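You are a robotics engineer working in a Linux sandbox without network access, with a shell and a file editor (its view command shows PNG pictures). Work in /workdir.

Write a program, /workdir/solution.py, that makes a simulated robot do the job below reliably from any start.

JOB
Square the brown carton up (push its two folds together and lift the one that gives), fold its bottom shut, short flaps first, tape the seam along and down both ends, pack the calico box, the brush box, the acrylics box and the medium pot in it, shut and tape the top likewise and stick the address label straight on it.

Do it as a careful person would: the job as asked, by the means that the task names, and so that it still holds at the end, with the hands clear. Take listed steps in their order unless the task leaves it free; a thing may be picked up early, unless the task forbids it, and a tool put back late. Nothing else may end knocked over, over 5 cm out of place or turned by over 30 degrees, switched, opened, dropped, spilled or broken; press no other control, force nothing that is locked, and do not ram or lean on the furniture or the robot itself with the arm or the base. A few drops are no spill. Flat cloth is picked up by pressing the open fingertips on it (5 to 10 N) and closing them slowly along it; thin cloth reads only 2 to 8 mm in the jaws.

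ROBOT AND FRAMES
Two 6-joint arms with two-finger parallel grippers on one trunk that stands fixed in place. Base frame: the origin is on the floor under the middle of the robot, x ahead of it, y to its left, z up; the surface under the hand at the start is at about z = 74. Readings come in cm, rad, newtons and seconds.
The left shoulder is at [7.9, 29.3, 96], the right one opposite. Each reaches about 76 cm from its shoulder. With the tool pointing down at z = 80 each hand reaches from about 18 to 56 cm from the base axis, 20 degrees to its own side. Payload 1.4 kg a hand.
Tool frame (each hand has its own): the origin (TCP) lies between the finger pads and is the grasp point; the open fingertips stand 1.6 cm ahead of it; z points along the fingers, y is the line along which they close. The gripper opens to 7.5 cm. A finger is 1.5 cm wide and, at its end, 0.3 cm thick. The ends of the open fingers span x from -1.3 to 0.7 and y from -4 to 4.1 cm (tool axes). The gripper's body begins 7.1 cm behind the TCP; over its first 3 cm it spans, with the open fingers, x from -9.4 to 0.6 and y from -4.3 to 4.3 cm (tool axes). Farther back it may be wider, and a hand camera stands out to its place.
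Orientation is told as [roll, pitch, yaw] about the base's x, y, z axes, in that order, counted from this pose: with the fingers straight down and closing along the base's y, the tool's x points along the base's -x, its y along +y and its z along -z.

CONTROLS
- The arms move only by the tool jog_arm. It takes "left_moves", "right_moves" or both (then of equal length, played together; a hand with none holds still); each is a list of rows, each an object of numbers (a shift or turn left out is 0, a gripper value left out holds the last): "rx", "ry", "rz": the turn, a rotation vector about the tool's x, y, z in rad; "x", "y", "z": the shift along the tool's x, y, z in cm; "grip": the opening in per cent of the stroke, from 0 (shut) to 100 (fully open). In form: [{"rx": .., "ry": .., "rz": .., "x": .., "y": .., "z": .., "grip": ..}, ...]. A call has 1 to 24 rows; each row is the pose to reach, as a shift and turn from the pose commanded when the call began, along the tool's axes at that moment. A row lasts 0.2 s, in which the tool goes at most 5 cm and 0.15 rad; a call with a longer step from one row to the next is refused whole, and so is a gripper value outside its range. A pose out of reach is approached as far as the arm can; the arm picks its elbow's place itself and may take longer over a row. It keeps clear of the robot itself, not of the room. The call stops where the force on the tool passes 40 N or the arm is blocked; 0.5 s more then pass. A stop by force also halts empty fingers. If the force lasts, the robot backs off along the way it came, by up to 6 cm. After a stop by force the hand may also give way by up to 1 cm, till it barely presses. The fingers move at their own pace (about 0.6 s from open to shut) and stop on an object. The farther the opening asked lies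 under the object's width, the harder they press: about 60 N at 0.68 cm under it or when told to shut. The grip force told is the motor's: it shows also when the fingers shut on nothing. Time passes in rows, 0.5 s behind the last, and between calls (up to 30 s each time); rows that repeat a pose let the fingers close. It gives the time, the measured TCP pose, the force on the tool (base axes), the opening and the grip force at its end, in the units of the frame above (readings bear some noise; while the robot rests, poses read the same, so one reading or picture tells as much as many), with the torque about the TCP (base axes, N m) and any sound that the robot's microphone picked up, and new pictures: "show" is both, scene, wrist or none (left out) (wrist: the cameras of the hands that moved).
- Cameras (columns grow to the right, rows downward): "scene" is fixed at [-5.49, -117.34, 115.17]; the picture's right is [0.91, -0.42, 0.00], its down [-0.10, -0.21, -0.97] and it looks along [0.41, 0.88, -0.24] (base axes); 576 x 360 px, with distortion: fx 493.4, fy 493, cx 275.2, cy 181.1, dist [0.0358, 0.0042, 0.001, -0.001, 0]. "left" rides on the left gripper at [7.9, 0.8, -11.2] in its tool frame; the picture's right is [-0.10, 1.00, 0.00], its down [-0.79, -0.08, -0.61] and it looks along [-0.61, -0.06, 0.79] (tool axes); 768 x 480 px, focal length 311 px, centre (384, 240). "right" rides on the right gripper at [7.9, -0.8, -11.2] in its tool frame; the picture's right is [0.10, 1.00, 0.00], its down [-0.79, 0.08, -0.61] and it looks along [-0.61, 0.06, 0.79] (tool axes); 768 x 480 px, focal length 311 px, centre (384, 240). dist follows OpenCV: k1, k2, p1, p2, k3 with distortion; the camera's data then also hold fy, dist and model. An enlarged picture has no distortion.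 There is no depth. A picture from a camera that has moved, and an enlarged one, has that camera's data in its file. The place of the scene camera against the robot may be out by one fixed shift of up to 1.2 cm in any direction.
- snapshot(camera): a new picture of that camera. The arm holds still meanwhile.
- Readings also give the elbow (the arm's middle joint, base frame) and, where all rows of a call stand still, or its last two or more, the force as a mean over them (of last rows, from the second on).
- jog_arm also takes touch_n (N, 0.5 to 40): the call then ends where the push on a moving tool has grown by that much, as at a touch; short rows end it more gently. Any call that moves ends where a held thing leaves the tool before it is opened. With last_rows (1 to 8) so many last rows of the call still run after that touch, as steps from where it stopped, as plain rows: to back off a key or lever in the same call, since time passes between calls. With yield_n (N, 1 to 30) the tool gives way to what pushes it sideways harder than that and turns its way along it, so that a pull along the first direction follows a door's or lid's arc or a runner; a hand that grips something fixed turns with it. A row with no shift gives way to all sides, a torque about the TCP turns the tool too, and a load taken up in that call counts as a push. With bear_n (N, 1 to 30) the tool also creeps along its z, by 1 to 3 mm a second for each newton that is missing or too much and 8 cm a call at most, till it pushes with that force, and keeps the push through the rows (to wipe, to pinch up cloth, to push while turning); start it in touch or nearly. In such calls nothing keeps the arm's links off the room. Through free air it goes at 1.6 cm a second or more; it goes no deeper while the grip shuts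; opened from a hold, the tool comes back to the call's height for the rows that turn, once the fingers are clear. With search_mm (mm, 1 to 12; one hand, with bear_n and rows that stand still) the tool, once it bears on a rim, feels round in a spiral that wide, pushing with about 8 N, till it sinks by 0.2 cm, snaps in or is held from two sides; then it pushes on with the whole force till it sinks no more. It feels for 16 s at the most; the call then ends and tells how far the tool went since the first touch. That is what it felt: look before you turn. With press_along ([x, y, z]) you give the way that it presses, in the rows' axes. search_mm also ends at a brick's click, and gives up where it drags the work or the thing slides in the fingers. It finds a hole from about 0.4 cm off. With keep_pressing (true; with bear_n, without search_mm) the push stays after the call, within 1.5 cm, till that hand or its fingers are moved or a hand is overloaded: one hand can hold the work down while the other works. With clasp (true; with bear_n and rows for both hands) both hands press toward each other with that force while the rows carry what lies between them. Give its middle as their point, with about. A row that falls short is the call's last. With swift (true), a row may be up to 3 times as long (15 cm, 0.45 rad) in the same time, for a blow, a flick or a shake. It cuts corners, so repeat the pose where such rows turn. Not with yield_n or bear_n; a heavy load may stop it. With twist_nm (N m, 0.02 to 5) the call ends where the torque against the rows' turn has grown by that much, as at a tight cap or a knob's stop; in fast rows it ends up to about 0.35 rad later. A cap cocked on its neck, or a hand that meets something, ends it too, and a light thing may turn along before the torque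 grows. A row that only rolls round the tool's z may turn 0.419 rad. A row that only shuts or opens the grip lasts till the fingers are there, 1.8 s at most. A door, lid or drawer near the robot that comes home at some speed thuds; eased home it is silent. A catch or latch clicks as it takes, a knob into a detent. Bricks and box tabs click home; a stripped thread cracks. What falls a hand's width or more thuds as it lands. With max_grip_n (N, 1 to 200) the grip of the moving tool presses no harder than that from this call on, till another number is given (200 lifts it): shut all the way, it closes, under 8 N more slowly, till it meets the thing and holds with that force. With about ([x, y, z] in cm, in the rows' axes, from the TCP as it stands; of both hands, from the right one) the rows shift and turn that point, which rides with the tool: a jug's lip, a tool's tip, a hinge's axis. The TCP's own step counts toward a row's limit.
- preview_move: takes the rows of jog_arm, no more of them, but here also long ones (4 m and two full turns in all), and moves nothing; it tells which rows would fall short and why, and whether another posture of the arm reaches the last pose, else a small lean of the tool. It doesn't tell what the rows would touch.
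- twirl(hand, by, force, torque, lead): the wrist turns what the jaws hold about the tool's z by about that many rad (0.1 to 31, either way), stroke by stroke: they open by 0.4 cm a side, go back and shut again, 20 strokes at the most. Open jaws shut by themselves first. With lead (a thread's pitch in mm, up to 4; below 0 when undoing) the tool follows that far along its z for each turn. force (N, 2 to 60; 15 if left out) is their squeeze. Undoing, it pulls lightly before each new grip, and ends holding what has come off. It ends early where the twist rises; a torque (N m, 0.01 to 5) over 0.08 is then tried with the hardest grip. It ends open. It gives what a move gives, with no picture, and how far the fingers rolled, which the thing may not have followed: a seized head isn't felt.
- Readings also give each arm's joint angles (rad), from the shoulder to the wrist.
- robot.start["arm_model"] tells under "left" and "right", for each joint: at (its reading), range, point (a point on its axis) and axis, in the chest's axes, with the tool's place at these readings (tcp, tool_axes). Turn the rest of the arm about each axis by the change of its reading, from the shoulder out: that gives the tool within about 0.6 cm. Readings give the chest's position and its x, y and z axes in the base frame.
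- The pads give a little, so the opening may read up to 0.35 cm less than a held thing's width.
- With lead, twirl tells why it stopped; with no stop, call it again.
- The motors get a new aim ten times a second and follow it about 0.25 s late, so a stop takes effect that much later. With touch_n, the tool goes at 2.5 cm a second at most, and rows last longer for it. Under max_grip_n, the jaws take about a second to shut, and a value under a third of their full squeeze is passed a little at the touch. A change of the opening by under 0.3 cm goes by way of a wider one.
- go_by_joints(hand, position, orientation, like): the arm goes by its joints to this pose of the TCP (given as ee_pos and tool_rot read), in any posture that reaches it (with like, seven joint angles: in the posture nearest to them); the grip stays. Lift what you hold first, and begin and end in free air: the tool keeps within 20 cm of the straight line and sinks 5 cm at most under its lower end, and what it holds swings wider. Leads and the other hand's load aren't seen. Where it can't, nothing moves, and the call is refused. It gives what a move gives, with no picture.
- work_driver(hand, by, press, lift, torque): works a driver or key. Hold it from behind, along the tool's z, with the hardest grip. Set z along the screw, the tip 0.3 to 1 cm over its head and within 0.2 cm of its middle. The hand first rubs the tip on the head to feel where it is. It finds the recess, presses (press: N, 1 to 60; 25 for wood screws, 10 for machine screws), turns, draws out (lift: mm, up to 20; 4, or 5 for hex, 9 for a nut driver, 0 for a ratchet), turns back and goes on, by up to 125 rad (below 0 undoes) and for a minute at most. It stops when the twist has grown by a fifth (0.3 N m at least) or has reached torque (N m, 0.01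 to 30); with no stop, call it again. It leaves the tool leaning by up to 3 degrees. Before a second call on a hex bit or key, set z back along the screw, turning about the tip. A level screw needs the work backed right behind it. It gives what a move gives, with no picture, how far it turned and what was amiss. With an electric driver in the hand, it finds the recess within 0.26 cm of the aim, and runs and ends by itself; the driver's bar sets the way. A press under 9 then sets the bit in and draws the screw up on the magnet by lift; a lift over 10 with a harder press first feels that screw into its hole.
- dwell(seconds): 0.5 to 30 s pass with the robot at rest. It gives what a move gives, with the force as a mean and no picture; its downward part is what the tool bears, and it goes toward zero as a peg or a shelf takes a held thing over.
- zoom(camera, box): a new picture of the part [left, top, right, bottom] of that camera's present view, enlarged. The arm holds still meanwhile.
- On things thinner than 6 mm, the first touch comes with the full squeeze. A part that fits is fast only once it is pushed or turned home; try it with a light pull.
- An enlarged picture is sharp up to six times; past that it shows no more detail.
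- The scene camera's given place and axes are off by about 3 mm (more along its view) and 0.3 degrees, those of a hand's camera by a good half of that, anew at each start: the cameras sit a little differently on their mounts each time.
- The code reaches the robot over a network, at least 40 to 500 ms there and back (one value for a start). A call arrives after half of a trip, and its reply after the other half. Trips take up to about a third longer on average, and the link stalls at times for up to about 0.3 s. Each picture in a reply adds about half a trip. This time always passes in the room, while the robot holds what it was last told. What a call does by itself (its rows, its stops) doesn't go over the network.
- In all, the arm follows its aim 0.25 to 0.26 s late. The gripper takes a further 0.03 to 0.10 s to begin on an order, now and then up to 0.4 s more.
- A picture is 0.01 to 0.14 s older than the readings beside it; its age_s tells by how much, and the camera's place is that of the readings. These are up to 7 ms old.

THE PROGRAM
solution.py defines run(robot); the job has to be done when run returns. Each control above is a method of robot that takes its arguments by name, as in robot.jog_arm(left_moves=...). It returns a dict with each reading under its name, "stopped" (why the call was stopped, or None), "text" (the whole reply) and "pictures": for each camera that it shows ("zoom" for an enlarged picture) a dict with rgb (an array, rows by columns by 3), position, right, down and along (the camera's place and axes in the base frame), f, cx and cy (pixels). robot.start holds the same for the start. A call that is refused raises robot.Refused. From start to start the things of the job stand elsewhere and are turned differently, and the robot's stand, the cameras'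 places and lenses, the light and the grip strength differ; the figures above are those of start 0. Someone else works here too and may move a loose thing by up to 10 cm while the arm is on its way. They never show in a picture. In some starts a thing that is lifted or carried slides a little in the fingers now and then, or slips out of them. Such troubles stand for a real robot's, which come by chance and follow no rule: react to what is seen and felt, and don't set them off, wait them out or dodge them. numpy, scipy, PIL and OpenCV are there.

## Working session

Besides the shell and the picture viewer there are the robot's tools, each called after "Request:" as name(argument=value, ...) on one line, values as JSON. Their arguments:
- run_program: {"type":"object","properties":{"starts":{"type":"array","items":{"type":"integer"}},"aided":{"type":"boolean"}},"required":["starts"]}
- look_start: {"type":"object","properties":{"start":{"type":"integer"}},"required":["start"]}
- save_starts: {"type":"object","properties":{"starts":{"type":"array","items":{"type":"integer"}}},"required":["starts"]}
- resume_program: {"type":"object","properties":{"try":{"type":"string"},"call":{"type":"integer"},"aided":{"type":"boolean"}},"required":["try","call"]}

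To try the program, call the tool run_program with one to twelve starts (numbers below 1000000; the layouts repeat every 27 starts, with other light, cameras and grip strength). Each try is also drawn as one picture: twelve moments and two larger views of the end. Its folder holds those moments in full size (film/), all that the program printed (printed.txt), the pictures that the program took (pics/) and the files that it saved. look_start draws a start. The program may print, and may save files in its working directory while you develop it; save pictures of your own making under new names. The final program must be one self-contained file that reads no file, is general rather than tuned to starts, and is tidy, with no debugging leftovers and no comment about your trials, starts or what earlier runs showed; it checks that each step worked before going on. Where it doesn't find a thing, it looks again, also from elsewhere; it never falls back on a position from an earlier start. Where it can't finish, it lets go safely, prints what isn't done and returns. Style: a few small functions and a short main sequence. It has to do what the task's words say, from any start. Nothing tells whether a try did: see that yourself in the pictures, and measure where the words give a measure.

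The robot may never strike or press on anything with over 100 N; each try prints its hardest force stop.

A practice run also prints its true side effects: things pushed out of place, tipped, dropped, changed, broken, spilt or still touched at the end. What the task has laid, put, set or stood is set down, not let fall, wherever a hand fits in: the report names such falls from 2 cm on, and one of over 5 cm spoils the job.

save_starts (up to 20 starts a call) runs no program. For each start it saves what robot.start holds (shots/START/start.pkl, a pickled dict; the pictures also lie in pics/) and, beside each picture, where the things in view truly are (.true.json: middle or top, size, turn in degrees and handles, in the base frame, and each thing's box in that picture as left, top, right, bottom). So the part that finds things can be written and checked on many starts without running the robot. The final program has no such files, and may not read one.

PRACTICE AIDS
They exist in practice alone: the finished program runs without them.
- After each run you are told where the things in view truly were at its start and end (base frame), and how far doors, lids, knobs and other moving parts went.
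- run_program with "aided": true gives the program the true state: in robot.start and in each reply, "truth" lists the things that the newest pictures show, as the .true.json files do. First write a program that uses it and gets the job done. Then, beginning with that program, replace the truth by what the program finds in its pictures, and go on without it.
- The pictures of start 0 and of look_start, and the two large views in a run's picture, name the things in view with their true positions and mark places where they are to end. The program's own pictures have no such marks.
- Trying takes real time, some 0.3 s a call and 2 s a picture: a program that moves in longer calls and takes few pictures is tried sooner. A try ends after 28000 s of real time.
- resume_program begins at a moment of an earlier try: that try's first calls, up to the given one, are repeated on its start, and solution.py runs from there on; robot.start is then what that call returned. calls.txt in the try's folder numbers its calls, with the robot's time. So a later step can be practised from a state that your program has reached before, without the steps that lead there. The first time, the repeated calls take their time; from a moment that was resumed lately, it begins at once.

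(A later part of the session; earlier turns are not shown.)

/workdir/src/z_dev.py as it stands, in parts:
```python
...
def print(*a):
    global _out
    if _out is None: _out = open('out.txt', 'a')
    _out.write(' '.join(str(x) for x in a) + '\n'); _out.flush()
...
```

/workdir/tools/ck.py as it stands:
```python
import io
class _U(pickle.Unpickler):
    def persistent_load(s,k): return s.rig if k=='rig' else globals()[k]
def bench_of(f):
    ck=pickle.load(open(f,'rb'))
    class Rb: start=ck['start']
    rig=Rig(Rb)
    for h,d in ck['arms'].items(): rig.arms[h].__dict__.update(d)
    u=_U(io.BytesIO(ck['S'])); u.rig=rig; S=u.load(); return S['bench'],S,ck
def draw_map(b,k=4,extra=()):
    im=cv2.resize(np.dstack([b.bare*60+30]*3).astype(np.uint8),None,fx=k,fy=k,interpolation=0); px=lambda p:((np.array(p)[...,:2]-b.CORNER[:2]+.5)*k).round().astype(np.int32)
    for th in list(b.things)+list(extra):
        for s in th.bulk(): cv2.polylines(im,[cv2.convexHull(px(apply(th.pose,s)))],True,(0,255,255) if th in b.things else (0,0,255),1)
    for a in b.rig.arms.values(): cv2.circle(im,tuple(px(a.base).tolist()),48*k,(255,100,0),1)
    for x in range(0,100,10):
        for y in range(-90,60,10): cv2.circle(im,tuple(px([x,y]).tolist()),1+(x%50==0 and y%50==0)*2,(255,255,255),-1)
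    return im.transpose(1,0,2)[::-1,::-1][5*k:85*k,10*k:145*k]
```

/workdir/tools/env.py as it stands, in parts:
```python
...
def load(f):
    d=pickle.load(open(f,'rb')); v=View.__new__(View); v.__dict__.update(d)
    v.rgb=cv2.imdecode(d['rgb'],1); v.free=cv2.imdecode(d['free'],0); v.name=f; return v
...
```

```bash
cd /workdir && cat src/i_pack.py src/j_main.py src/z_dev.py tools/dry.py
```

```text
# ---------------------------------------------------------------- packing and labelling

def packing_style(bench, thing, T, y):
    """How the right hand can grasp a thing at a pose so that both fit into the carton, or None."""
    styles = {(bearing, along, lean, side): abs(lean) / 20 for bearing, along, lean, side in thing.styles()
              if -20 <= lean <= 10 and abs(0.19 * lean + along) < 2 - thing.size[0] / 35 * (along != 0) and side * y >= 0}
    return next((style for cost, _, style in bench.holds(thing, T, [bench.rig.right], styles) if cost < 2.5), None)


def lower_in(bench, lean, y, z):
    """Set the held thing down in the carton, so far from its middle and so high."""
    rig, carton, arm, thing = bench.rig, bench.carton, bench.rig.right, bench.rig.right.load

    def inside(y, z):
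        return carton.pose @ shift(0, y, z) @ thing.grasp(0, -0.19 * lean, lean, 2.6 * y)
    rig.swing(right=inside(0, 19.5), over=20)
    bench.locate(carton); print('inhand',thing.name[:3],lean,inhand(thing))
    rig.move(right=inside(0, 18.5), speed=6)
    rig.settle('right', tries=1)
    rig.move(right=[inside(0, 7.5), inside(y, 7), inside(y, z - 0.2)], speed=9); say('in','r')
    require(arm.pose[2, 3] < inside(y, 9.4 - thing.size[2])[2, 3], f'the {thing.name} does not go in')
    let_go(rig, arm, 1)
    bench.things.remove(thing)
    rig.move(right=[inside(0, 10), inside(0, 18)]); say('out'); shot('out',cams='r')


def seen_inside(bench, thing):
    """Whether a thing's colour shows in the open carton."""
    view = bench.look_at(bench.rig.right, bench.carton.pose[:3, 3], 38, 90, bench.carton.values[2])
    return chart([view], thing.colours, bench.carton.pose @ shift(-10, -7, 4), (20, 14), 1)[0].sum() > 5


def pack(bench, thing, y, z):
    """Put a thing in the carton with the right hand, after bringing it within that hand's reach."""
    bench.locate(thing)
    if not packing_style(bench, thing, thing.pose, y):
        relay = np.r_[apply(bench.carton.pose, [-20, 7, 0])[:2], 30]
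        carry(bench, thing, (
            place for place in bench.places(thing, relay, range(-180, 180, 20), bench.others(thing), 2)
            if all(packing_style(bench, thing, shift(d, d) @ on_table(*place), y) for d in (0.6, -0.6))))
    style = packing_style(bench, thing, thing.pose, y); print('style',thing.name[:3],style and _v(style),thing.values)
    require(style, f'the {thing.name} is out of reach')
    take(bench, thing, bench.rig.right, thing.grasp(*style))
    lower_in(bench, style[2], y, z)


def pack_goods(bench):
    """Pack the goods in two stacks: the brush box on the calico box, the pot on the acrylics box."""
    for thing, y, z in zip(bench.goods, (-3.7, -3.7, 3.2, 3.2), (0.75, 4.35, 0.75, 4.15)):
        if thing in bench.things and thing.lost and seen_inside(bench, thing):
            bench.things.remove(thing)
        if thing in bench.things:
            stand_carton(bench, UPRIGHT)
            pack(bench, thing, y, z)
    bench.locate(bench.carton)


def label_grasp(bench):
    """The hand's pose on the label's free end, as straight and as level as reach and room allow."""
    B = bench.label.pose @ shift(-3.1, 0, 7.45)
    for dip, bearing in sorted(lattice(range(15, 36, 4), range(-60, 1, 10)), key=lambda way: way[0] - way[1] / 2):
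        grasp = hand_at(FREE, toward(bearing, dip), toward(bearing + 90, 0))
        path = [B @ shift(*step) @ grasp for step in (-5 * toward(bearing, 0), FREE, (-8, 0, 1))]
        if all(bench.rig.left.ik(T)[1] > 0.02 and bench.clearance(apply(T, hull(3)), bench.label) > 1.2 for T in path):
            return grasp, bearing
    raise Unfinished('the label is out of reach')


def peel_label(bench):
    """Pinch the label's free end and draw it off its feeder; gives the hand's pose on it."""
    rig = bench.rig
    B = bench.locate(bench.label) @ shift(-3.1, 0, 7.45)
    grasp, bearing = label_grasp(bench)
    bench.visit(rig.left, B @ shift(*-5 * toward(bearing, 0)) @ grasp, 3)
    rig.settle('left')
    rig.move(B @ grasp, speed=4, hold=2)
    rig.grip(10, left=0); say(f'pinch {bearing}','l'); shot('pinch',cams='l')
    rig.move([B @ shift(x, 0, z) @ grasp for x, z in ((-3, 0.3), (-8, 1), (-9, 8))], speed=4); shot('peeled',cams='l')
    return grasp


def stick_label(bench):
    """Lay the label on the left long flap, far end first, and dab it down."""
    rig, grasp = bench.rig, peel_label(bench)
    K = bench.carton.mouth @ shift(0, 4.3, 0.35)

    def held(x, z):
        return K @ shift(x, 0, z) @ turn('y', 18) @ grasp

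    def dab(x, z, press=0):
        return K @ hand_at([x, 0, z], toward(120, 50), -UP), -press * UP
    rig.swing(held(-0.8, 5.5), dab(8, 4)[0], over=K[2, 3] - TABLE + 8, grips=dict(right=0))
    rig.settle(*HANDS)
    rig.move([held(-1, 4.5), held(-1.9, 3), held(-2.3, 2), held(-2.4, 1)], speed=3); shot('low',K[:3,3],14)
    rig.move(right=[dab(3, 2), dab(3, 0.3), dab(3, 0.3, 6)], speed=6)
    rig.move(held(-2.4, 1.6), grips=dict(left=1.6), hold=2)
    rig.move([held(-2.4, 1.6) @ shift(z=-back) for back in (2.5, 7)], speed=4)
    for x in (0, -3, 3):
        rig.move(right=[(rig.right.fk(rig.right.goal), FREE), shift(z=1.5) @ rig.right.fk(rig.right.goal),
                        dab(x, 1.8), dab(x, 0.3), dab(x, 0.3, 7)], speed=8, hold=2)
    rig.move(right=[dab(3, 0.3), dab(3, 4)])
    check_label(bench)


def check_label(bench):
    """Check that the label lies straight on the carton's top."""
    C = bench.locate(bench.carton)
    label = Thing('stuck label', ['white'], [block((-4.5, 4.5), (-3, 3), (10.25, 10.35))],
                  values=(*apply(C, [0, 4.3, 0])[:2], bench.carton.values[2]))
    if not label.find([bench.view], 6):
        bench.locate(label)
    print('label',_v((inv(C)@label.pose)[:2,3]),round(wrap(label.values[2]-bench.carton.values[2],180),1))
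    require(abs(wrap(label.values[2] - bench.carton.values[2], 180)) < 8, 'the label is askew')


# ---------------------------------------------------------------- the job

JOB = {'make room': make_room,
       'square the carton up': square_up,
       'fold and tape its bottom': lambda bench: close_carton(bench, BOTTOM_UP),
       'turn it over': lambda bench: stand_carton(bench, UPRIGHT),
       'pack the goods': pack_goods,
       'fold and tape its top': lambda bench: close_carton(bench, UPRIGHT),
       'stick the label on': stick_label}


def persevere(bench, step):
    """Do a step; after a mishap, free the hands, look again and go on. Tells whether it got done."""
    for attempt in range(6):
        try:
            if attempt:
                bench.locate(bench.carton, bench.carton.forms(), looks=2)
            step(bench)
            return True
        except Unfinished as mishap:
            print(f'Mishap: {mishap}.'); note_mishap()
            free_hands(bench)
    return False


def run(robot):
    undone = list(JOB)
    try:
        bench = Bench(Rig(robot))
        while undone and persevere(bench, JOB[undone[0]]):
            undone.pop(0)
        if not persevere(bench, put_gun_back):
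            undone.append('put the tape gun back')
        bench.travel(**PARK)
    except (Unfinished, robot.Refused) as trouble:
        print(f'Stopped: {trouble}.')
    print(f'Not done: {", ".join(undone)}.' if undone else 'The carton is packed, taped and labelled.')


# ================================================================ DEV HARNESS
import pickle, os, traceback, time
np.set_printoptions(precision=1, suppress=True, linewidth=220)
_out = None
def print(*a):
    global _out
    if _out is None: _out = open('out.txt', 'a')
    _out.write(' '.join(str(x) for x in a) + '\n'); _out.flush()
class Rec:
    def __init__(s, robot, n=0):
        s.__dict__.update(r=robot, n=n, start=robot.start, Refused=robot.Refused, truth={}, t=robot.start.get('time', 0), log=[], fresh=set())
        s.note(robot.start)
    def note(s, r):
        s.fresh = set()
        for t in r.get('truth', []):
            k = t['name'].replace('brown carton ', ''); s.truth[k] = t; s.fresh.add(k)
        s.t = r.get('time', s.t)
    def __getattr__(s, k):
        if k.startswith('__'): raise AttributeError(k)
        def call(**kw):
            s.n += 1
            r = getattr(s.r, k)(**kw); s.note(r)
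            s.log.append((s.n, k, {a: b for a, b in r.items() if a not in ('pictures', 'text')}))
            extra = [l for l in r.get('text', '').split('\n') if not l.startswith(('time', 'left_', 'right_', 'chest', 'left joints', 'right joints', 'stops so')) and 'it has an f' not in l and l]
            if extra and k != 'snapshot': print(f'   [{s.n}] !!', ' / '.join(extra)[:300])
            return r
        return call
G = {}
def _v(a, k=1): return ','.join(f'{x:.{k}f}' for x in a).replace('-0.0', '0').replace('0.', '.') if np.abs(a).max() < 10 else ','.join(f'{x:.{k}f}' for x in a)
def state():
    R = G['rec']; T = R.truth; b = G['S'].get('bench'); o = ''
    f = lambda k: f"{T[k]['now']:.0f}" if k in R.fresh else '?'
    if not T or not b: return o
    tv = true_values(b.carton)
    if tv is not None: o += f"C{_v(apply(inv(b.carton.pose), [*tv[:2], 0])[:2])} y{wrap(tv[2] - b.carton.values[2]):.0f} "
    if 'brown carton' in R.fresh: o += f"t{T['brown carton']['tilt']} "
    o += 'W' + f('left wall' if 'left wall' in R.fresh else 'right wall')
    e = {1: 'bottom', 3: 'top'}.get(b.carton.stance)
    if e: o += ' F ' + ' '.join(f(f'{k} {e} flap') for k in (('right', 'back', 'left', 'front') if e != 'top' else ('right', 'front', 'left', 'back')))
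    return o
def say(tag, *hands):
    R = G['rec']; rig = G['rig']; o = f'[{R.n}] {tag}'
    for h in hands:
        a = rig.arms[{'l': 'left', 'r': 'right'}.get(h, h)]; g = a.fk(a.goal)
        b = G['S'].get('bench'); C = b.carton.pose[:3, :3] if b else np.eye(3)
        o += f" {h[0]} d{_v((apply(a.pose, a.tip) - apply(g, a.tip)) @ C)} F{_v(a.felt() @ C, 0)}"
    st = state(); a, _, b = st.partition('W'); print(o, '|', a.replace(' t90 ', '').replace(' t0 ', ''), 'W' + b if b != G.get('lastW') else ''); G['lastW'] = b
def shot(tag, at=None, r=22, cams=()):
    R = G['rec']
    if at is not None:
        v = G['scene']; u = v.project(at); s = r * v.K[0, 0] / np.linalg.norm(np.array(at) - v.T[:3, 3]); s = min(s, 287)
        x, y = np.clip(u[0], s, 576 - s), np.clip(u[1], s / 1.6, 360 - s / 1.6)
        p = R.zoom(camera='scene', box=[float(b) for b in (x - s, y - s / 1.6, x + s, y + s / 1.6)])['pictures']['zoom']
        keep(tag + '_s', View(p))
    for c in cams: keep(tag + '_' + c[0], G['rig'].look({'l': 'left', 'r': 'right', 's': 'scene'}.get(c, c)))
def keep(tag, view):
    R = G['rec']; os.makedirs('v', exist_ok=True)
    cv2.imwrite(f'v/{R.n:03d}_{tag}.jpg', view.rgb[:, :, ::-1], [1, 95])
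    d = dict(view.__dict__); d['arm'] = None; d['hand'] = view.arm.hand if view.arm else None; d['truth'] = {k: R.truth[k] for k in R.fresh}
    d['poses'] = {h: a.pose for h, a in G['rig'].arms.items()}; d['joints'] = {h: a.joints for h, a in G['rig'].arms.items()}; d['widths'] = {h: a.width for h, a in G['rig'].arms.items()}
    d['rgb'] = cv2.imencode('.png', view.rgb)[1]; d['free'] = cv2.imencode('.png', view.free)[1]
    d = {k: v for k, v in d.items() if not k.startswith('_')}
    pickle.dump(d, open(f'v/{R.n:03d}_{tag}.pkl', 'wb'))
class _P(pickle.Pickler):
    def persistent_id(s, o):
        if o is G['rig']: return 'rig'
        if isinstance(o, type) and globals().get(o.__name__) is o and o.__module__ == Thing.__module__: return o.__name__
class _U(pickle.Unpickler):
    def persistent_load(s, k): return G.get('rig') if k == 'rig' else globals()[k]
def checkpoint(name):
    import io
    R = G['rec']; rig = G['rig']; b = io.BytesIO(); _P(b).dump(G['S'])
    pickle.dump(dict(n=R.n, arms={h: a.__dict__ for h, a in rig.arms.items()}, S=b.getvalue(), truth=R.truth, start=G['start'], name=name), open(f'ck_{name}.pkl', 'wb'))
    print(f'== checkpoint {name} at call {R.n}, {R.t:.0f} s, real {time.time()-G["t0"]:.0f}')
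def true_values(th):
    R = G['rec']; T = R.truth; k = {'stuck label': 'address label', 'tape gun': 'red tape gun', 'carton': 'brown carton'}.get(th.name, th.name)
    if th.name != 'carton':
        if k not in R.fresh: return None
        return np.r_[T[k]['centre'][:2], th.values[2] + wrap(T[k]['yaw'] + 90 * ('label' in k) - th.values[2], th.symmetry)]
    for a, b in (('left wall', 'right wall'),):
        if a in R.fresh and b in R.fresh:
            p, q = np.array(T[a]['centre']), np.array(T[b]['centre'])
            return np.r_[(p + q)[:2] / 2, heading(q - p), T[a]['now']]
def _hook(cls):
    f = cls.find
    def find(th, views, reach, *a):
        k = dict(flaps=getattr(th, 'stance', 0) % 2)
        if G.get('dry') and len(views) < 8: return True
        t = time.process_time(); ok = f(th, views, reach, *a); tv = true_values(th)
        if len(views) < 8: views[-1].info = th.name, th.values.copy(), getattr(th, 'stance', ''), ok; keep('f' + th.name[:3], views[-1])
        if len(views) < 8 or not ok: print(f"[{G['rec'].n}] find {th.name[:6]} {'' if ok else 'FAILED'} s{G['support']:.2f} {_v(th.values[:4])} {_v(th.values[4:8], 0) if k.get('flaps') else ''}", '' if tv is None else f'err {_v(th.values[:len(tv)] - tv)}', state().split('W')[-1] if k.get('flaps') else '')
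        return ok
    cls.find = find
_hook(Thing); _hook(Carton)
def _accept(th, fits, f=Thing.accept): G['support'] = max(s for v, s in fits); return f(th, fits)
Thing.accept = _accept
def _survey(rig, f=survey):
    V = f(rig)
    for i, v in enumerate(V): keep(f'sv{i:02d}', v)
    return V
survey = _survey
def _check(arm, f=Arm.check_load):
    if not G.get('dry'): f(arm)
Arm.check_load = _check
class Abort(Exception): pass
def note_mishap():
    import sys
    e = sys.exc_info()[1]; print(f"   at [{G['rec'].n}]", '>'.join(f.name for f in traceback.extract_tb(e.__traceback__)[1:] if f.name not in ('<lambda>', 'require', 'run_joints', 'play')))
    shot('mishap', [45, -15, 80], 40); G['mis'] = G.get('mis', 0) + 1
    if G['mis'] > G.get('patience', 3) or G.get('dry'): raise Abort()
def run(robot):
    import io, glob
    G['t0'] = time.time(); cv2.setNumThreads(1); ck = None
    if RESUME:
        cks = [pickle.load(open(f, 'rb')) for f in glob.glob(RESUME)]
        ck = min(cks, key=lambda c: sum(np.abs(c['arms'][h]['motors'] - np.delete(robot.start[h + '_joint angles'], 2)).sum() for h in HANDS) + abs(c['start']['pictures']['scene']['f'] - robot.start.get('pictures', {}).get('scene', c['start']['pictures']['scene'])['f']))
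    G['rec'] = R = Rec(robot, ck['n'] if ck else 0)
    G['start'] = R.start = ck['start'] if ck else robot.start
    G['rig'] = rig = Rig(R); G['scene'] = View(R.start['pictures']['scene']); G['S'] = {}
    if ck:
        for h, d in ck['arms'].items(): rig.arms[h].__dict__.update(d)
        R.truth = {**ck['truth'], **R.truth}; G['S'] = _U(io.BytesIO(ck['S'])).load(); G['from'] = ck['name']
    try:
        experiment(rig, G['S'])
    except Exception as e:
        print('EXC', repr(e), ' > '.join(f'{f.name}:{f.lineno}' for f in traceback.extract_tb(e.__traceback__)[1:]))
    print(f'end {R.n} calls {R.t:.0f} s real {time.time()-G["t0"]:.0f} cpu {time.process_time():.0f}')
    pickle.dump(R.log, open('log.pkl', 'wb'))
# dry run of solution.py with an ideal robot from saved survey views: python3 tools/dry.py [run dirs]
import sys,pickle,os,glob,re
os.environ['OPENBLAS_NUM_THREADS']='1'
import numpy as np,cv2
dirs=[os.path.abspath(d if '/' in d else sorted(glob.glob(f'/workdir/runs/*_start{d}/v/*_sv15.pkl'))[-1].split('/v/')[0]) for d in sys.argv[1:] or ['0']]
_d='/workdir/tmp/dry/'+'_'.join(sys.argv[1:]).replace('/','');os.makedirs(_d,exist_ok=True);os.chdir(_d)
for d in dirs:
    open('out.txt','w').close()
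    g={'__name__':'sol'};exec(compile(open('/workdir/solution.py').read().replace('np.arange(-9.5, -15, -0.8)','np.arange(-9.9, -12.4, -0.8)'),'/workdir/solution.py','exec'),g)
    c=dict(g)
    for f in('body','clash'): exec(open(f'/workdir/tools/{f}.py').read(),c)
    G=g['G']; G['dry']=True; resumed=g['RESUME'] and len(sys.argv)==1
    ck=pickle.load(open(sorted(glob.glob(g['RESUME']))[0] if resumed else d+'/ck_cal.pkl','rb'))
    if not resumed: g['RESUME']=None
    def survey(rig):
        V=[]
        for f in sorted(glob.glob(d+'/v/*_sv*.pkl')):
            e=pickle.load(open(f,'rb')); v=g['View'].__new__(g['View']); v.__dict__.update(e); v.rgb=cv2.imdecode(e['rgb'],1); v.free=cv2.imdecode(e['free'],0); v.grey=rig.arms[v.hand].grey; V.append(v)
        for h,a in rig.arms.items(): a.__dict__.update(ck['arms'][h])
        return V
    g['survey']=survey; g['checkpoint']=lambda n:None; g['keep']=g['shot']=lambda *a,**k:None
    _b={}
    def env():
        b=G['S'].get('bench'); B={}
        for th in b.things if b else []:
            if th.name=='carton':
                for i,s in enumerate(th.shape(th.values)): B[f'carton{i}']=(c['Cvx'](s),np.eye(4))
            else:
                for i,s in enumerate(th.bulk()):
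                    k=th.name[:5]+str(i)
                    if k not in _b: _b[k]=c['Cvx'](s if k=='addre0' else np.r_[s,s*[1,1,0]])
                    B[k]=(_b[k],th.pose)
        return B
    class Fake:
        class Refused(Exception): pass
        def __init__(s):
            s.start=dict(ck['start']);s.start.pop('truth',None);s.a={h:g['Arm'](h,s.start) for h in g['HANDS']};s.q={h:ck['arms'][h]['sent'] for h in s.a};s.w={h:ck['arms'][h]['width'] for h in s.a};s.t=0
        def jog_arm(s,**k):
            r=dict(s.start,text='',stopped=None); Q={}; arms=G['rig'].arms
            for h,a in s.a.items():
                T=a.fk(s.q[h]);worst=9;A=arms[h];Q[h]=[]; w0=s.w[h]
                for m in k.get(h+'_moves',[]):
                    s.q[h],room=a.ik(T@g['pose']([m['x'],m['y'],m['z']],g['matrix']([m['rx'],m['ry'],m['rz']])));s.w[h]=m.get('grip',s.w[h]/.075)*.075
                lag=A.lead*g['FRICTION']/(g['FRICTION']+g['PLAY'])+A.strain(A.goal)
                r[h+'_joint angles']=list(np.insert(s.q[h]-lag-A.bias,2,0));r[h+'_gripper_width']=max(s.w[h],.3)
            s.t+=.2*max(len(k.get(h+'_moves',[])) for h in s.a)+.8; r['time']=s.t
            return r
        def snapshot(s,camera): return dict(pictures=ck['start']['pictures'])
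        def zoom(s,camera,box): return dict(pictures={'zoom':ck['start']['pictures']['scene']})
        def dwell(s,seconds): s.t+=seconds; return s.jog_arm()
    rj=g['Rig'].run_joints
    def run_joints(rig,paths,grips=None,**k):
        import inspect
        E=env(); W={}; moving=inspect.stack()[1][3]=="move"; n=max(map(len,paths.values())); o=[]
        for h,p in paths.items():
            q=np.array([s[0] for s in p])-rig.arms[h].offset; x=np.maximum(g['LIMITS'][:,0]-q,q-g['LIMITS'][:,1]).max(0)
            if x.max()>0.005: o.append(f'limit {h} J{x.argmax()+1} {x.max():.2f}')
        for i in sorted(set(list(range(1,n,2))+[n-1])):
            B={}
            for h,a in rig.arms.items():
                w=np.atleast_1d((grips or {}).get(h,a.width)); w=np.interp(i/max(n-1,1),np.linspace(0,1,len(w)),w)
                B[h]=c['arm_bodies'](a,paths[h][i][0] if h in paths else a.goal,max(w,2*bool(a.load)),g['inv'](a.grasp) if a.load and a.load.name=='tape gun' else None)
            D={'LR':(c['nearest'](B['left'],B['right']),3.5)}
            for h in paths:
                D[h[0]+'E']=c['nearest'](B[h],{k:v for k,v in E.items() if not(k.startswith('tape') and (rig.arms[h].load or moving)) and not(rig.arms[h].load and k[:5]==rig.arms[h].load.name[:5]) and not(k.startswith('carton') and moving)},('tipA','tipB')),(3 if rig.arms[h].tip is not g['TIP'] and rig.arms[h].load else 0.6)
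                D[h[0]+'T']=c['lowest'](B[h],('tipA','tipB','groll','groller','gplate','ghandle')),0.8; D[h[0]+'K']=c['nearest'](B[h],c['TRUNK'],('upper',)),2.5
            for key,(dd,lim) in D.items():
                if dd[0]<lim and (key not in W or dd<W[key][0]): W[key]=dd,i
        o+=[f'{key} {dd[0]:.1f} {dd[1]}-{dd[2]} @{i+1}/{n}' for key,(dd,i) in W.items()]
        if o: g['print']('  ','>'.join(f'{f[3]}' for f in inspect.stack()[1:5][::-1] if f[3] not in('run','experiment','<lambda>','steps','move')),G['rec'].n,'; '.join(o))
        return rj(rig,paths,grips,**k)
    g['Rig'].run_joints=run_joints
    mv=g['Rig'].move
    def move(rig,left=None,right=None,**k):
        import inspect
        for h,w in zip(g['HANDS'],(left,right)):
            if w is None: continue
            a=rig.arms[h]; e=np.max([g['gap'](T@g['shift'](*a.tip),a.fk(a.posture(T))@g['shift'](*a.tip)) for T,_ in a.stages(w)[1:]],axis=0)
            if e[0]>.1 or e[1]>8: f=inspect.stack()[1]; g['print'](f'   lean {f[3]}:{f[2]} {h} {e[0]:.1f}cm {e[1]:.0f}deg')
        return mv(rig,left,right,**k)
    g['Rig'].move=move
    g['run'](Fake())
    print('## dry',d[-10:] if not resumed else 'resume')
    for l in open('out.txt').read().split('\n'):
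        if l and not l.startswith(('[','inhand','tape ','   tip','label ')): print(l[:220])
```

```bash
cd /workdir && cat > tmp/t2.py <<'E'
import pickle,glob,numpy as np
np.set_printoptions(precision=2,suppress=True,linewidth=200)
for f in sorted(glob.glob('runs/077_*/fr.pkl')):
    D=pickle.load(open(f,'rb'))
    for h in('left','right'):
        L=[]
        for k,d in D:
            if k!='move': continue
            sb,mb,sa,ma,goal,lead=map(np.degrees,d[h])
            dm=ma-mb
            L.append(np.where(np.abs(dm)>0.7,(sa-ma)*np.sign(dm),np.nan))
            L[-1]=np.r_[L[-1],np.where(np.abs(dm)>0.7,np.sign(dm),np.nan)]
        L=np.array(L)
        p=np.array([np.nanmean(np.where(L[:,6+j]>0,L[:,j],np.nan)) for j in range(6)]); n=np.array([np.nanmean(np.where(L[:,6+j]<0,L[:,j],np.nan)) for j in range(6)])
        sd=np.array([np.nanstd(L[:,j]-np.where(L[:,6+j]>0,p[j],n[j])) for j in range(6)])
        print(f[9:16],h[0],'fric',(p+n)/2,'bias',(p-n)/2,'sd',sd)
D=pickle.load(open('runs/077_start1/fr.pkl','rb'))
for k,d in D[:14]:
    sb,mb,sa,ma,goal,lead=map(np.degrees,d['right'])
    print(k[:4],'dsent',sa-sb,'dmot',ma-mb,'lag',sa-ma)
E
python3 tmp/t2.py 2>/dev/null
```

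```text
start0/ l fric [0.38 1.13 0.93 0.67 0.81 0.62] bias [ 0.05 -0.16 -0.12 -0.13 -0.05 -0.  ] sd [0.13 0.1  0.11 0.13 0.13 0.18]
start0/ r fric [0.45 1.11 0.97 0.77 0.67 0.61] bias [ 0.01 -0.08 -0.16 -0.03  0.02 -0.01] sd [0.08 0.17 0.26 0.13 0.13 0.12]
start1/ l fric [0.32 1.1  0.85 0.82 0.73 0.65] bias [ 0.02 -0.   -0.23 -0.01 -0.03 -0.05] sd [0.14 0.13 0.23 0.18 0.11 0.15]
start1/ r fric [0.32 1.1  0.95 0.95 0.74 0.53] bias [-0.05 -0.07 -0.19 -0.1   0.06 -0.03] sd [0.07 0.18 0.21 0.33 0.16 0.14]
start10 l fric [0.31 1.15 1.19 0.89 0.73 0.66] bias [ 0.03  0.01 -0.38 -0.06  0.08  0.05] sd [0.1  0.19 0.24 0.26 0.11 0.13]
start10 r fric [0.22 1.07 1.   0.91 0.77 0.79] bias [ 0.03 -0.16 -0.17  0.12 -0.05  0.  ] sd [0.19 0.31 0.26 0.11 0.08 0.17]
start15 l fric [0.34 1.14 0.92 0.81 0.64 0.72] bias [ 0.02  0.02 -0.27 -0.02 -0.15 -0.05] sd [0.19 0.2  0.33 0.25 0.13 0.22]
start15 r fric [0.55 0.86 0.88 0.79 0.69 0.41] bias [-0.11  0.01 -0.24  0.13  0.08 -0.04] sd [0.16 0.36 0.16 0.24 0.13 0.2 ]
swin dsent [-17.77   3.68  19.47 -38.15   5.35 -15.32] dmot [-17.3    2.98  18.33 -37.13   4.58 -14.78] lag [-0.47  0.7   1.14 -1.02  0.76 -0.54]
move dsent [ -0.15 -10.84  -8.04  14.68  -3.39  -5.98] dmot [-0.29 -9.28 -5.61 12.32 -2.12 -6.02] lag [-0.33 -0.86 -1.29  1.34 -0.51 -0.5 ]
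sett dsent [0. 0. 0. 0. 0. 0.] dmot [ 0.    0.   -0.11  0.11  0.   -0.11] lag [-0.33 -0.86 -1.17  1.22 -0.51 -0.39]
sett dsent [1.71 3.02 0.   0.13 2.92 3.82] dmot [ 1.09  0.92 -0.17  0.29  1.55  2.81] lag [ 0.29  1.25 -1.    1.07  0.87  0.63]
move dsent [-6.53 12.94 -9.58  0.16  2.51  0.99] dmot [-5.9  12.95 -9.11  1.09  2.46  1.2 ] lag [-0.34  1.24 -1.47  0.14  0.92  0.42]
sett dsent [ 0.   -2.97 -0.26 -3.93 -2.85 -4.23] dmot [ 0.   -0.57 -0.63 -2.58 -1.38 -3.27] lag [-0.34 -1.16 -1.1  -1.22 -0.55 -0.55]
sett dsent [0.   0.   2.67 3.49 2.81 3.91] dmot [-0.06 -0.11  0.8   1.32  1.38  2.58] lag [-0.28 -1.04  0.76  0.95  0.88  0.78]
move dsent [ 6.65  3.89 -8.44  6.53 -6.69 -6.07] dmot [ 6.07  1.72 -6.7   6.65 -4.98 -4.58] lag [ 0.3   1.13 -0.97  0.84 -0.83 -0.71]
sett dsent [-1.91 -2.85  2.57  0.   -0.2   0.  ] dmot [-1.2  -0.11  0.4   0.11 -0.52 -0.4 ] lag [-0.41 -1.61  1.2   0.72 -0.51 -0.31]
sett dsent [ 1.78 -0.21  0.    0.    2.78  3.75] dmot [ 0.92 -0.52  0.52 -0.11  1.32  2.81] lag [ 0.46 -1.3   0.68  0.84  0.95  0.64]
move dsent [  1.34   0.36   8.46 -11.97   1.49  11.38] dmot [  1.6   -0.29   8.71 -10.37   1.89  11.69] lag [ 0.19 -0.65  0.44 -0.76  0.55  0.33]
sett dsent [-1.94  2.65 -3.12  3.38 -3.21 -4.52] dmot [-1.2   0.52 -1.09  1.38 -1.72 -3.32] lag [-0.55  1.49 -1.6   1.25 -0.95 -0.86]
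sett dsent [1.76 0.12 0.   0.   2.72 3.63] dmot [ 0.97  0.52 -0.52  0.34  0.92  2.23] lag [ 0.24  1.09 -1.08  0.9   0.86  0.53]
move dsent [  1.96  -3.59  -8.43   7.35   3.84 -11.01] dmot [ 1.89 -1.32 -8.48  7.28  3.78 -9.85] lag [ 0.3  -1.18 -1.03  0.98  0.91 -0.63]
```

```bash
cd /workdir && cat > tmp/t3.py <<'E'
import pickle,glob,numpy as np
np.set_printoptions(precision=2,suppress=True,linewidth=200)
A=[]
for f in sorted(glob.glob('runs/0[5-7]*/log.pkl')):
    for n,k,r in pickle.load(open(f,'rb')):
        if k!='jog_arm': continue
        for h in('left','right'):
            A.append((r[h+'_joint angles'][3],np.linalg.norm(r[h+'_wrist_force'])))
        if r['stopped'] and 'reach' not in r['stopped']: print(f[5:16],n,r['stopped'][:110],[round(r[h+'_joint angles'][3],2) for h in('left','right')])
A=np.array(A)
for lo in np.arange(.3,1.6,.1):
    m=(A[:,0]>=lo)&(A[:,0]<lo+.1)
    if m.any(): print(round(lo,1),m.sum(),np.percentile(A[m,1],[50,90,100]))
E
python3 tmp/t3.py; cat runs/076_start10/out.txt | cut -c1-200 | tail -32; cat tools/log.py
```

```text
051_start22 26 stopped in row 8 (right hand): the arm was blocked; the commanded pose is now the measured one [1.42, 1.92]
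060_start0/ 63 stopped in row 4 (left hand): the force on the tool passed its limit at 40 N (the readings are from after the  [1.91, 1.74]
060_start0/ 77 stopped in row 4 (right hand): the arm was blocked (hand on something outside); the commanded pose is now the  [1.89, 1.62]
061_start0/ 45 stopped in row 2 (right hand): the arm was blocked (hand on something outside); the commanded pose is now the  [1.38, 1.48]
061_start0/ 46 stopped in row 6 (right hand): the arm was blocked (hand on something outside); the commanded pose is now the  [1.38, 1.43]
062_start0/ 45 stopped in row 6 (right hand): the arm was blocked (hand on something outside); the commanded pose is now the  [1.38, 1.47]
062_start0/ 46 stopped in row 12 (right hand): the arm was blocked (hand on something outside); the commanded pose is now the [1.38, 1.43]
064_start0/ 88 stopped in row 5 (left hand): the arm was blocked; the commanded pose is now the measured one [1.58, 1.13]
068_start0/ 90 stopped in row 4 (left hand): the held thing left the tool; the commanded pose is now the measured one [1.69, 0.65]
068_start0/ 103 stopped in row 1 (left hand): the arm was blocked (forearm on the other arm); the commanded pose is now the me [1.01, 0.89]
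068_start0/ 142 stopped in row 13 (left hand): the arm was blocked (hand on something outside); the commanded pose is now the  [0.62, 2.39]
076_start1/ 77 stopped in row 4 (right hand): the force on the tool passed its limit at 40 N (the readings are from after the [1.15, 0.65]
076_start1/ 90 stopped in row 4 (right hand): the force on the tool passed its limit at 40 N (the readings are from after the [1.18, 0.66]
076_start10 56 stopped in row 11 (left hand): the arm was blocked (hand on something outside); the commanded pose is now the  [1.65, 1.67]
0.3 1 [1.6 1.6 1.6]
0.4 60 [ 8.29 16.46 17.97]
0.5 99 [ 5.49  9.59 11.95]
0.6 62 [ 4.04 10.45 16.6 ]
0.7 37 [3.53 5.8  8.36]
0.8 101 [ 3.2   6.54 22.98]
0.9 128 [ 7.76 12.74 15.35]
1.0 66 [ 3.87 12.58 13.86]
1.1 120 [ 3.29  6.49 12.72]
1.2 102 [ 3.47 14.29 17.22]
1.3 83 [ 4.4  12.16 19.41]
1.4 88 [ 2.15  7.4  21.1 ]
1.5 107 [ 2.63  7.51 19.2 ]
   [91] !! left hand out of reach, approached as far as the arm can: row 1 (row 1: the arm would meet the robot's body; short by 1.5 cm and 0.017 rad)
   [94] !! left hand out of reach, approached as far as the arm can: row 1 (row 1: the arm would meet the robot's body; short by 1.6 cm and 0.017 rad)
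   [97] !! left hand out of reach, approached as far as the arm can: row 1 (row 1: the arm would meet the robot's body; short by 1.6 cm and 0.017 rad)
Mishap: out of reach, approached as far as the arm can: row 1 (row 1: the arm would meet the robot's body; short by 1.6 cm and 0.017 rad).
   at [99] square_up>set_walls>travel>swing
[107] find carton  s0.76 43.9,-22.1,-81.7,35.2  err -.4,-.1,-.2,2.0 
[109] find carton  s0.95 43.9,-22.1,-81.2,33.5  err -.4,-.1,.2,.3 
   [110] !! left hand out of reach, approached as far as the arm can: row 23 (row 23: the arm would meet the robot's body; short by 3.1 cm and 0.0 rad)
   [113] !! left hand out of reach, approached as far as the arm can: row 1 (row 1: the arm would meet the robot's body; short by 2.1 cm and 0.017 rad)
   [116] !! left hand out of reach, approached as far as the arm can: row 1 (row 1: the arm would meet the robot's body; short by 2.1 cm and 0.017 rad)
   [119] !! left hand out of reach, approached as far as the arm can: row 1 (row 1: the arm would meet the robot's body; short by 2.0 cm and 0.017 rad)
   [122] !! left hand out of reach, approached as far as the arm can: row 1 (row 1: the arm would meet the robot's body; short by 2.1 cm and 0.017 rad)
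   [125] !! left hand out of reach, approached as far as the arm can: row 1 (row 1: the arm would meet the robot's body; short by 2.2 cm and 0.017 rad)
   [128] !! left hand out of reach, approached as far as the arm can: row 1 (row 1: the arm would meet the robot's body; short by 2.1 cm and 0.017 rad)
   [131] !! left hand out of reach, approached as far as the arm can: row 1 (row 1: the arm would meet the robot's body; short by 2.2 cm and 0.017 rad)
Mishap: out of reach, approached as far as the arm can: row 1 (row 1: the arm would meet the robot's body; short by 2.2 cm and 0.017 rad).
   at [133] square_up>set_walls>travel>swing
   [135] !! left hand out of reach, approached as far as the arm can: row 5 (row 5: the arm would meet the robot's body; short by 0.6 cm and 0.0 rad)
[145] find carton  s0.82 44.0,-22.2,-81.4,35.3  err -.3,-.1,0,2.1 
[147] find carton  s0.94 44.1,-21.9,-81.3,33.8  err -.2,.2,.2,.6 
   [148] !! left hand out of reach, approached as far as the arm can: row 23 (row 23: the arm would meet the robot's body; short by 2.5 cm and 0.0 rad)
   [151] !! left hand out of reach, approached as far as the arm can: row 1 (row 1: the arm would meet the robot's body; short by 1.8 cm and 0.0 rad)
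   [154] !! left hand out of reach, approached as far as the arm can: row 1 (row 1: the arm would meet the robot's body; short by 1.9 cm and 0.017 rad)
   [157] !! left hand out of reach, approached as far as the arm can: row 1 (row 1: the arm would meet the robot's body; short by 2.0 cm and 0.017 rad)
   [160] !! left hand out of reach, approached as far as the arm can: row 1 (row 1: the arm would meet the robot's body; short by 1.7 cm and 0.017 rad)
   [163] !! left hand out of reach, approached as far as the arm can: row 1 (row 1: the arm would meet the robot's body; short by 2.1 cm and 0.017 rad)
   [166] !! left hand out of reach, approached as far as the arm can: row 1 (row 1: the arm would meet the robot's body; short by 1.7 cm and 0.017 rad)
   [169] !! left hand out of reach, approached as far as the arm can: row 1 (row 1: the arm would meet the robot's body; short by 1.8 cm and 0.017 rad)
Mishap: out of reach, approached as far as the arm can: row 1 (row 1: the arm would meet the robot's body; short by 1.8 cm and 0.017 rad).
   at [171] square_up>set_walls>travel>swing
EXC Abort() experiment:1823 > steps:1821 > persevere:1623 > note_mishap:1751
end 172 calls 378 s real 395 cpu 52
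# python3 tools/log.py rundir hand first last
exec(open('/workdir/tools/env.py').read()); exec(open('/workdir/tools/ck.py').read())
np.set_printoptions(precision=1)
d='/workdir/runs/'+sys.argv[1]; cks=glob.glob(d+'/ck_*.pkl') or glob.glob('/workdir/runs/*_'+sys.argv[1][4:]+'/ck_cal.pkl'); b,S,ck=bench_of(sorted(cks)[-1])
for n,k,r in pickle.load(open(d+'/log.pkl','rb')):
    if int(sys.argv[3])<=n<=int(sys.argv[4]) and 'left_ee_pos' in r:
        for h,a in b.rig.arms.items():
            if h[0] in sys.argv[2]: a.read(r); T=a.fk(a.motors+a.offset); print(n,h[0],'q',' '.join(f'{x:.2f}' for x in a.motors),'tip',apply(T,TIP)-[0,0,74],'w',a.width,'F',a.force)
```

```bash
cd /workdir && grep -v "out of reach" runs/076_start10/out.txt | cut -c1-190 | head -28; python3 tools/log.py 076_start10 lr 53 57; grep -v "out of reach" runs/076_start1/out.txt | cut -c1-160 | tail -22; python3 tools/log.py 076_start1 r 75 78; cat tools/body.py | head -40; cat tools/benches.py
```

```text
== checkpoint cal at call 21, 38 s, real 49
[23] find calico  s0.92 43.0,-5.1,1.9  err -.6,0,-1.1 
[25] find calico  s0.95 43.7,-5.4,1.8  err .1,-.3,-1.2 
[36] find calico  s0.95 42.1,11.1,-29.1  err .3,-.5,-1.1 
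[38] find brush   s0.91 44.4,1.3,4.6  err .2,-.7,-1.4 
[40] find brush   s0.89 44.2,1.7,4.3  err 0,-.3,-1.7 
[51] find brush   s0.63 39.4,23.0,-18.3  err .9,.2,-.3 
== checkpoint room at call 51, 117 s, real 145
[53] find carton  s0.94 50.9,-29.6,-78.3,1.4  err -.3,-.1,-.1,-.6 
   [56] !! stopped in row 11 (left hand): the arm was blocked (hand on something outside); the commanded pose is now the measured one
Mishap: stopped in row 11 (left hand): the arm was blocked (hand on something outside); the commanded pose is now the measured one.
   at [56] square_up>slide_flat>move
[64] find carton  s0.83 43.6,-23.8,-81.4,2.8  err -.8,-.3,-.3,.8 
[67] find carton  s0.95 43.8,-23.4,-80.8,1.2  err -.6,.1,.4,-.8 
[71] 45 l d-.1,-.4,.0 F6,1,-12 r d-.9,-.1,.9 F-8,1,-8 | C-2.9,.7 y-0 W51
[75] find carton  s0.95 43.8,-22.0,-81.2,33.4   
   at [99] square_up>set_walls>travel>swing
[107] find carton  s0.76 43.9,-22.1,-81.7,35.2  err -.4,-.1,-.2,2.0 
[109] find carton  s0.95 43.9,-22.1,-81.2,33.5  err -.4,-.1,.2,.3 
   at [133] square_up>set_walls>travel>swing
[145] find carton  s0.82 44.0,-22.2,-81.4,35.3  err -.3,-.1,0,2.1 
[147] find carton  s0.94 44.1,-21.9,-81.3,33.8  err -.2,.2,.2,.6 
   at [171] square_up>set_walls>travel>swing
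EXC Abort() experiment:1823 > steps:1821 > persevere:1623 > note_mishap:1751
end 172 calls 378 s real 395 cpu 52
54 l q 0.76 1.04 1.09 0.61 1.65 1.04 tip [ 45.4 -10.    1.9] w 0.0 F [ 0.2 -1.7  0.7]
54 r q -0.39 1.09 0.97 0.85 1.47 -0.52 tip [ 54.2 -50.3   2.2] w 0.0 F [1.6 0.4 1. ]
55 l q 0.79 1.13 0.98 0.61 1.64 1.06 tip [ 45.6 -12.2   0.6] w 0.0 F [-6.1 12.8  2.4]
55 r q -0.35 1.07 1.09 0.75 1.48 -0.47 tip [ 53.7 -47.8  -0.1] w 0.0 F [  3.6 -11.    2.1]
56 l q 0.78 0.80 1.65 0.29 1.65 1.07 tip [39.5 -5.8  0.5] w 0.0 F [0.7 0.5 2.1]
56 r q -0.27 0.78 1.67 0.46 1.52 -0.40 tip [ 47.2 -42.4  -0. ] w 0.0 F [ 1.  -1.  -0.1]
   at [31] make_room>carry>take>_check>check_load
[39] find carton  s0.96 53.6,-23.5,-77.8,2.2  err -.3,-.2,-.1,.2 
[42] find calico  s0.94 37.9,-1.5,29.9  err -.4,0,-.1 
[44] find calico  s0.95 38.2,-1.3,30.1  err -.1,.2,.1 
Mishap: the calico box is not in the fingers.
   at [49] make_room>carry>take>_check>check_load
[57] find carton  s0.96 53.7,-23.5,-77.9,2.3  err -.2,-.2,-.2,.3 
[60] find calico  s0.91 38.1,-1.8,29.3  err -.4,-.2,.3 
[62] find calico  s0.93 39.1,-1.1,28.3  err .6,.5,-.7 
[73] find calico  s0.94 28.3,9.3,13.6  err -.4,-.2,-.4 
== checkpoint room at call 73, 164 s, real 233
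[75] find carton  s0.95 54.0,-23.1,-78.2,3.6  err .1,.1,-.6,1.6 
   [77] !! stopped in row 4 (right hand): the force on the tool passed its limit at 40 N (the readings are from after the stop); the commanded pose is now the m
Mishap: stopped in row 4 (right hand): the force on the tool passed its limit at 40 N (the readings are from after the stop); the commanded pose is now the meas
   at [77] square_up>slide_flat>touch_folds>move
[85] find carton  s0.97 53.5,-23.6,-78.0,2.1  err -.3,-.3,-.4,.1 
[88] find carton  s0.95 53.5,-23.3,-78.0,2.6  err -.4,0,-.3,.6 
   [90] !! stopped in row 4 (right hand): the force on the tool passed its limit at 40 N (the readings are from after the stop); the commanded pose is now the m
Mishap: stopped in row 4 (right hand): the force on the tool passed its limit at 40 N (the readings are from after the stop); the commanded pose is now the meas
   at [90] square_up>slide_flat>touch_folds>move
EXC Abort() experiment:1823 > steps:1821 > persevere:1623 > note_mishap:1751
end 91 calls 215 s real 285 cpu 48
76 r q -0.24 1.31 0.55 1.14 1.51 -0.43 tip [ 57.  -43.9   1.8] w 0.0 F [0.5 0.3 0.2]
77 r q -0.24 1.28 0.65 1.04 1.52 -0.44 tip [ 57.3 -44.2   1. ] w 0.0 F [-4.   1.   0.5]
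# boxes (frame index, lo, hi) of the arm; frames: 0 J1,1 upper,2 fore,3 J4,4 J5,5 J6,6 tool
def frames_of(hand,q):
    s=1 if hand=='right' else -1; d=np.degrees(q)
    links=[shift(6,-30*s,96)@turn('z',s*d[0]),shift(2)@turn('y',d[1]),shift(z=26.4)@turn('y',d[2]),shift(-6,0,24.5)@turn('y',d[3]),shift(z=7.4)@turn('x',s*(d[4]-90)),turn('z',s*d[5]),shift(4.4,0,16.63)]
    return list(itertools.accumulate(links,np.matmul))
def corners(lo,hi): return np.array([[a,b,c] for a in(lo[0],hi[0]) for b in(lo[1],hi[1]) for c in(lo[2],hi[2])],float)
def cyl(axis,c,r,a,b):
    o=[]
    for t in np.arange(10)*np.pi/5:
        for e in(a,b):
            p=np.array(c,float); p[axis]=e; p[(axis+1)%3]+=r*np.cos(t); p[(axis+2)%3]+=r*np.sin(t); o.append(p)
    return np.array(o)
def tool_parts(hand,w):
    s=1 if hand=='left' else -1; h=w/2
    tipp=np.r_[corners((-1.0,h,1.7),(0.6,h+.3,1.7)),corners((-2.9,h,-2),(0.6,h+.8,-2))]
    base=np.r_[corners((-2.9,h,-2),(0.6,h+.8,-2)),corners((-9.2,h,-7.1),(0.6,h+2.1,-6.3))]
    return dict(tipA=tipp,tipB=tipp*[1,-1,1],finA=base,finB=base*[1,-1,1],body=corners((-9.4,-4.4,-10),(0.6,4.4,-7.1)),motor=cyl(2,(-4.4,0,0),2.95,-19.5,-10),
      cam=corners((7.1,0.8*s-1.1,-12.9),(9.6,0.8*s+1.1,-10.4)),stalk=corners((-2,0.4*s-.8,-12),(8,0.4*s+.8,-11)))
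def parts(hand,q,w):
    f=frames_of(hand,q)
    P=dict(upper=apply(f[1],corners((-3.2,-4,-3),(3.2,4,29.5))),fore=apply(f[2],corners((-8.6,-2.8,2),(-3.4,2.8,22))),elbow=apply(f[2],corners((-8.6,-4,-3),(3,4,6))),
      j4=apply(f[3],cyl(1,(0,0,0),3.1,-3.6,3.6)),j5=apply(f[3],cyl(0,(0,0,7.4),3.1,-9,-3)),br=apply(f[3],corners((-7,-3.5,-1),(0,3.5,5))))
    P.update({k:apply(f[6],v) for k,v in tool_parts(hand,w).items()}); return P
def draw_parts(im,v,P,col=(0,255,0)):
    for p in P.values(): cv2.polylines(im,[cv2.convexHull(v.project(p).astype(np.int32))],True,col,1,cv2.LINE_AA)
# benches for all surveyed layouts (cached values)
exec(open('/workdir/tools/env.py').read()); exec(open('/workdir/tools/ck.py').read())
def bench_for(s):
    global survey
    d=sorted(glob.glob(f'/workdir/runs/*_start{s}/v/*_sv15.pkl'))[-1].split('/v/')[0]; ck=pickle.load(open(d+'/ck_cal.pkl','rb'))
    class Rb: start=ck['start']
    rig=Rig(Rb)
    for h,e in ck['arms'].items(): rig.arms[h].__dict__.update(e)
    c=f'/workdir/tmp/bench{s}.pkl'
    if not os.path.exists(c):
        survey=lambda rig:survey_views(d)[0]; b=Bench(rig); pickle.dump(([t.values for t in b.things],b.bare),open(c,'wb'))
    V,bare=pickle.load(open(c,'rb')); b=Bench.__new__(Bench); b.rig,b.carton,b.gun,b.label,b.goods=rig,Carton(),Gun(),Label(),goods(); b.things=[b.carton,b.gun,b.label]+b.goods; b.bare=bare
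    for t,v in zip(b.things,V): t.values=v
    b.truth=ck['truth']; return b
ALL=sorted({int(f.split('_start')[1].split('/')[0]) for f in glob.glob('/workdir/runs/*/v/*_sv15.pkl')})
```

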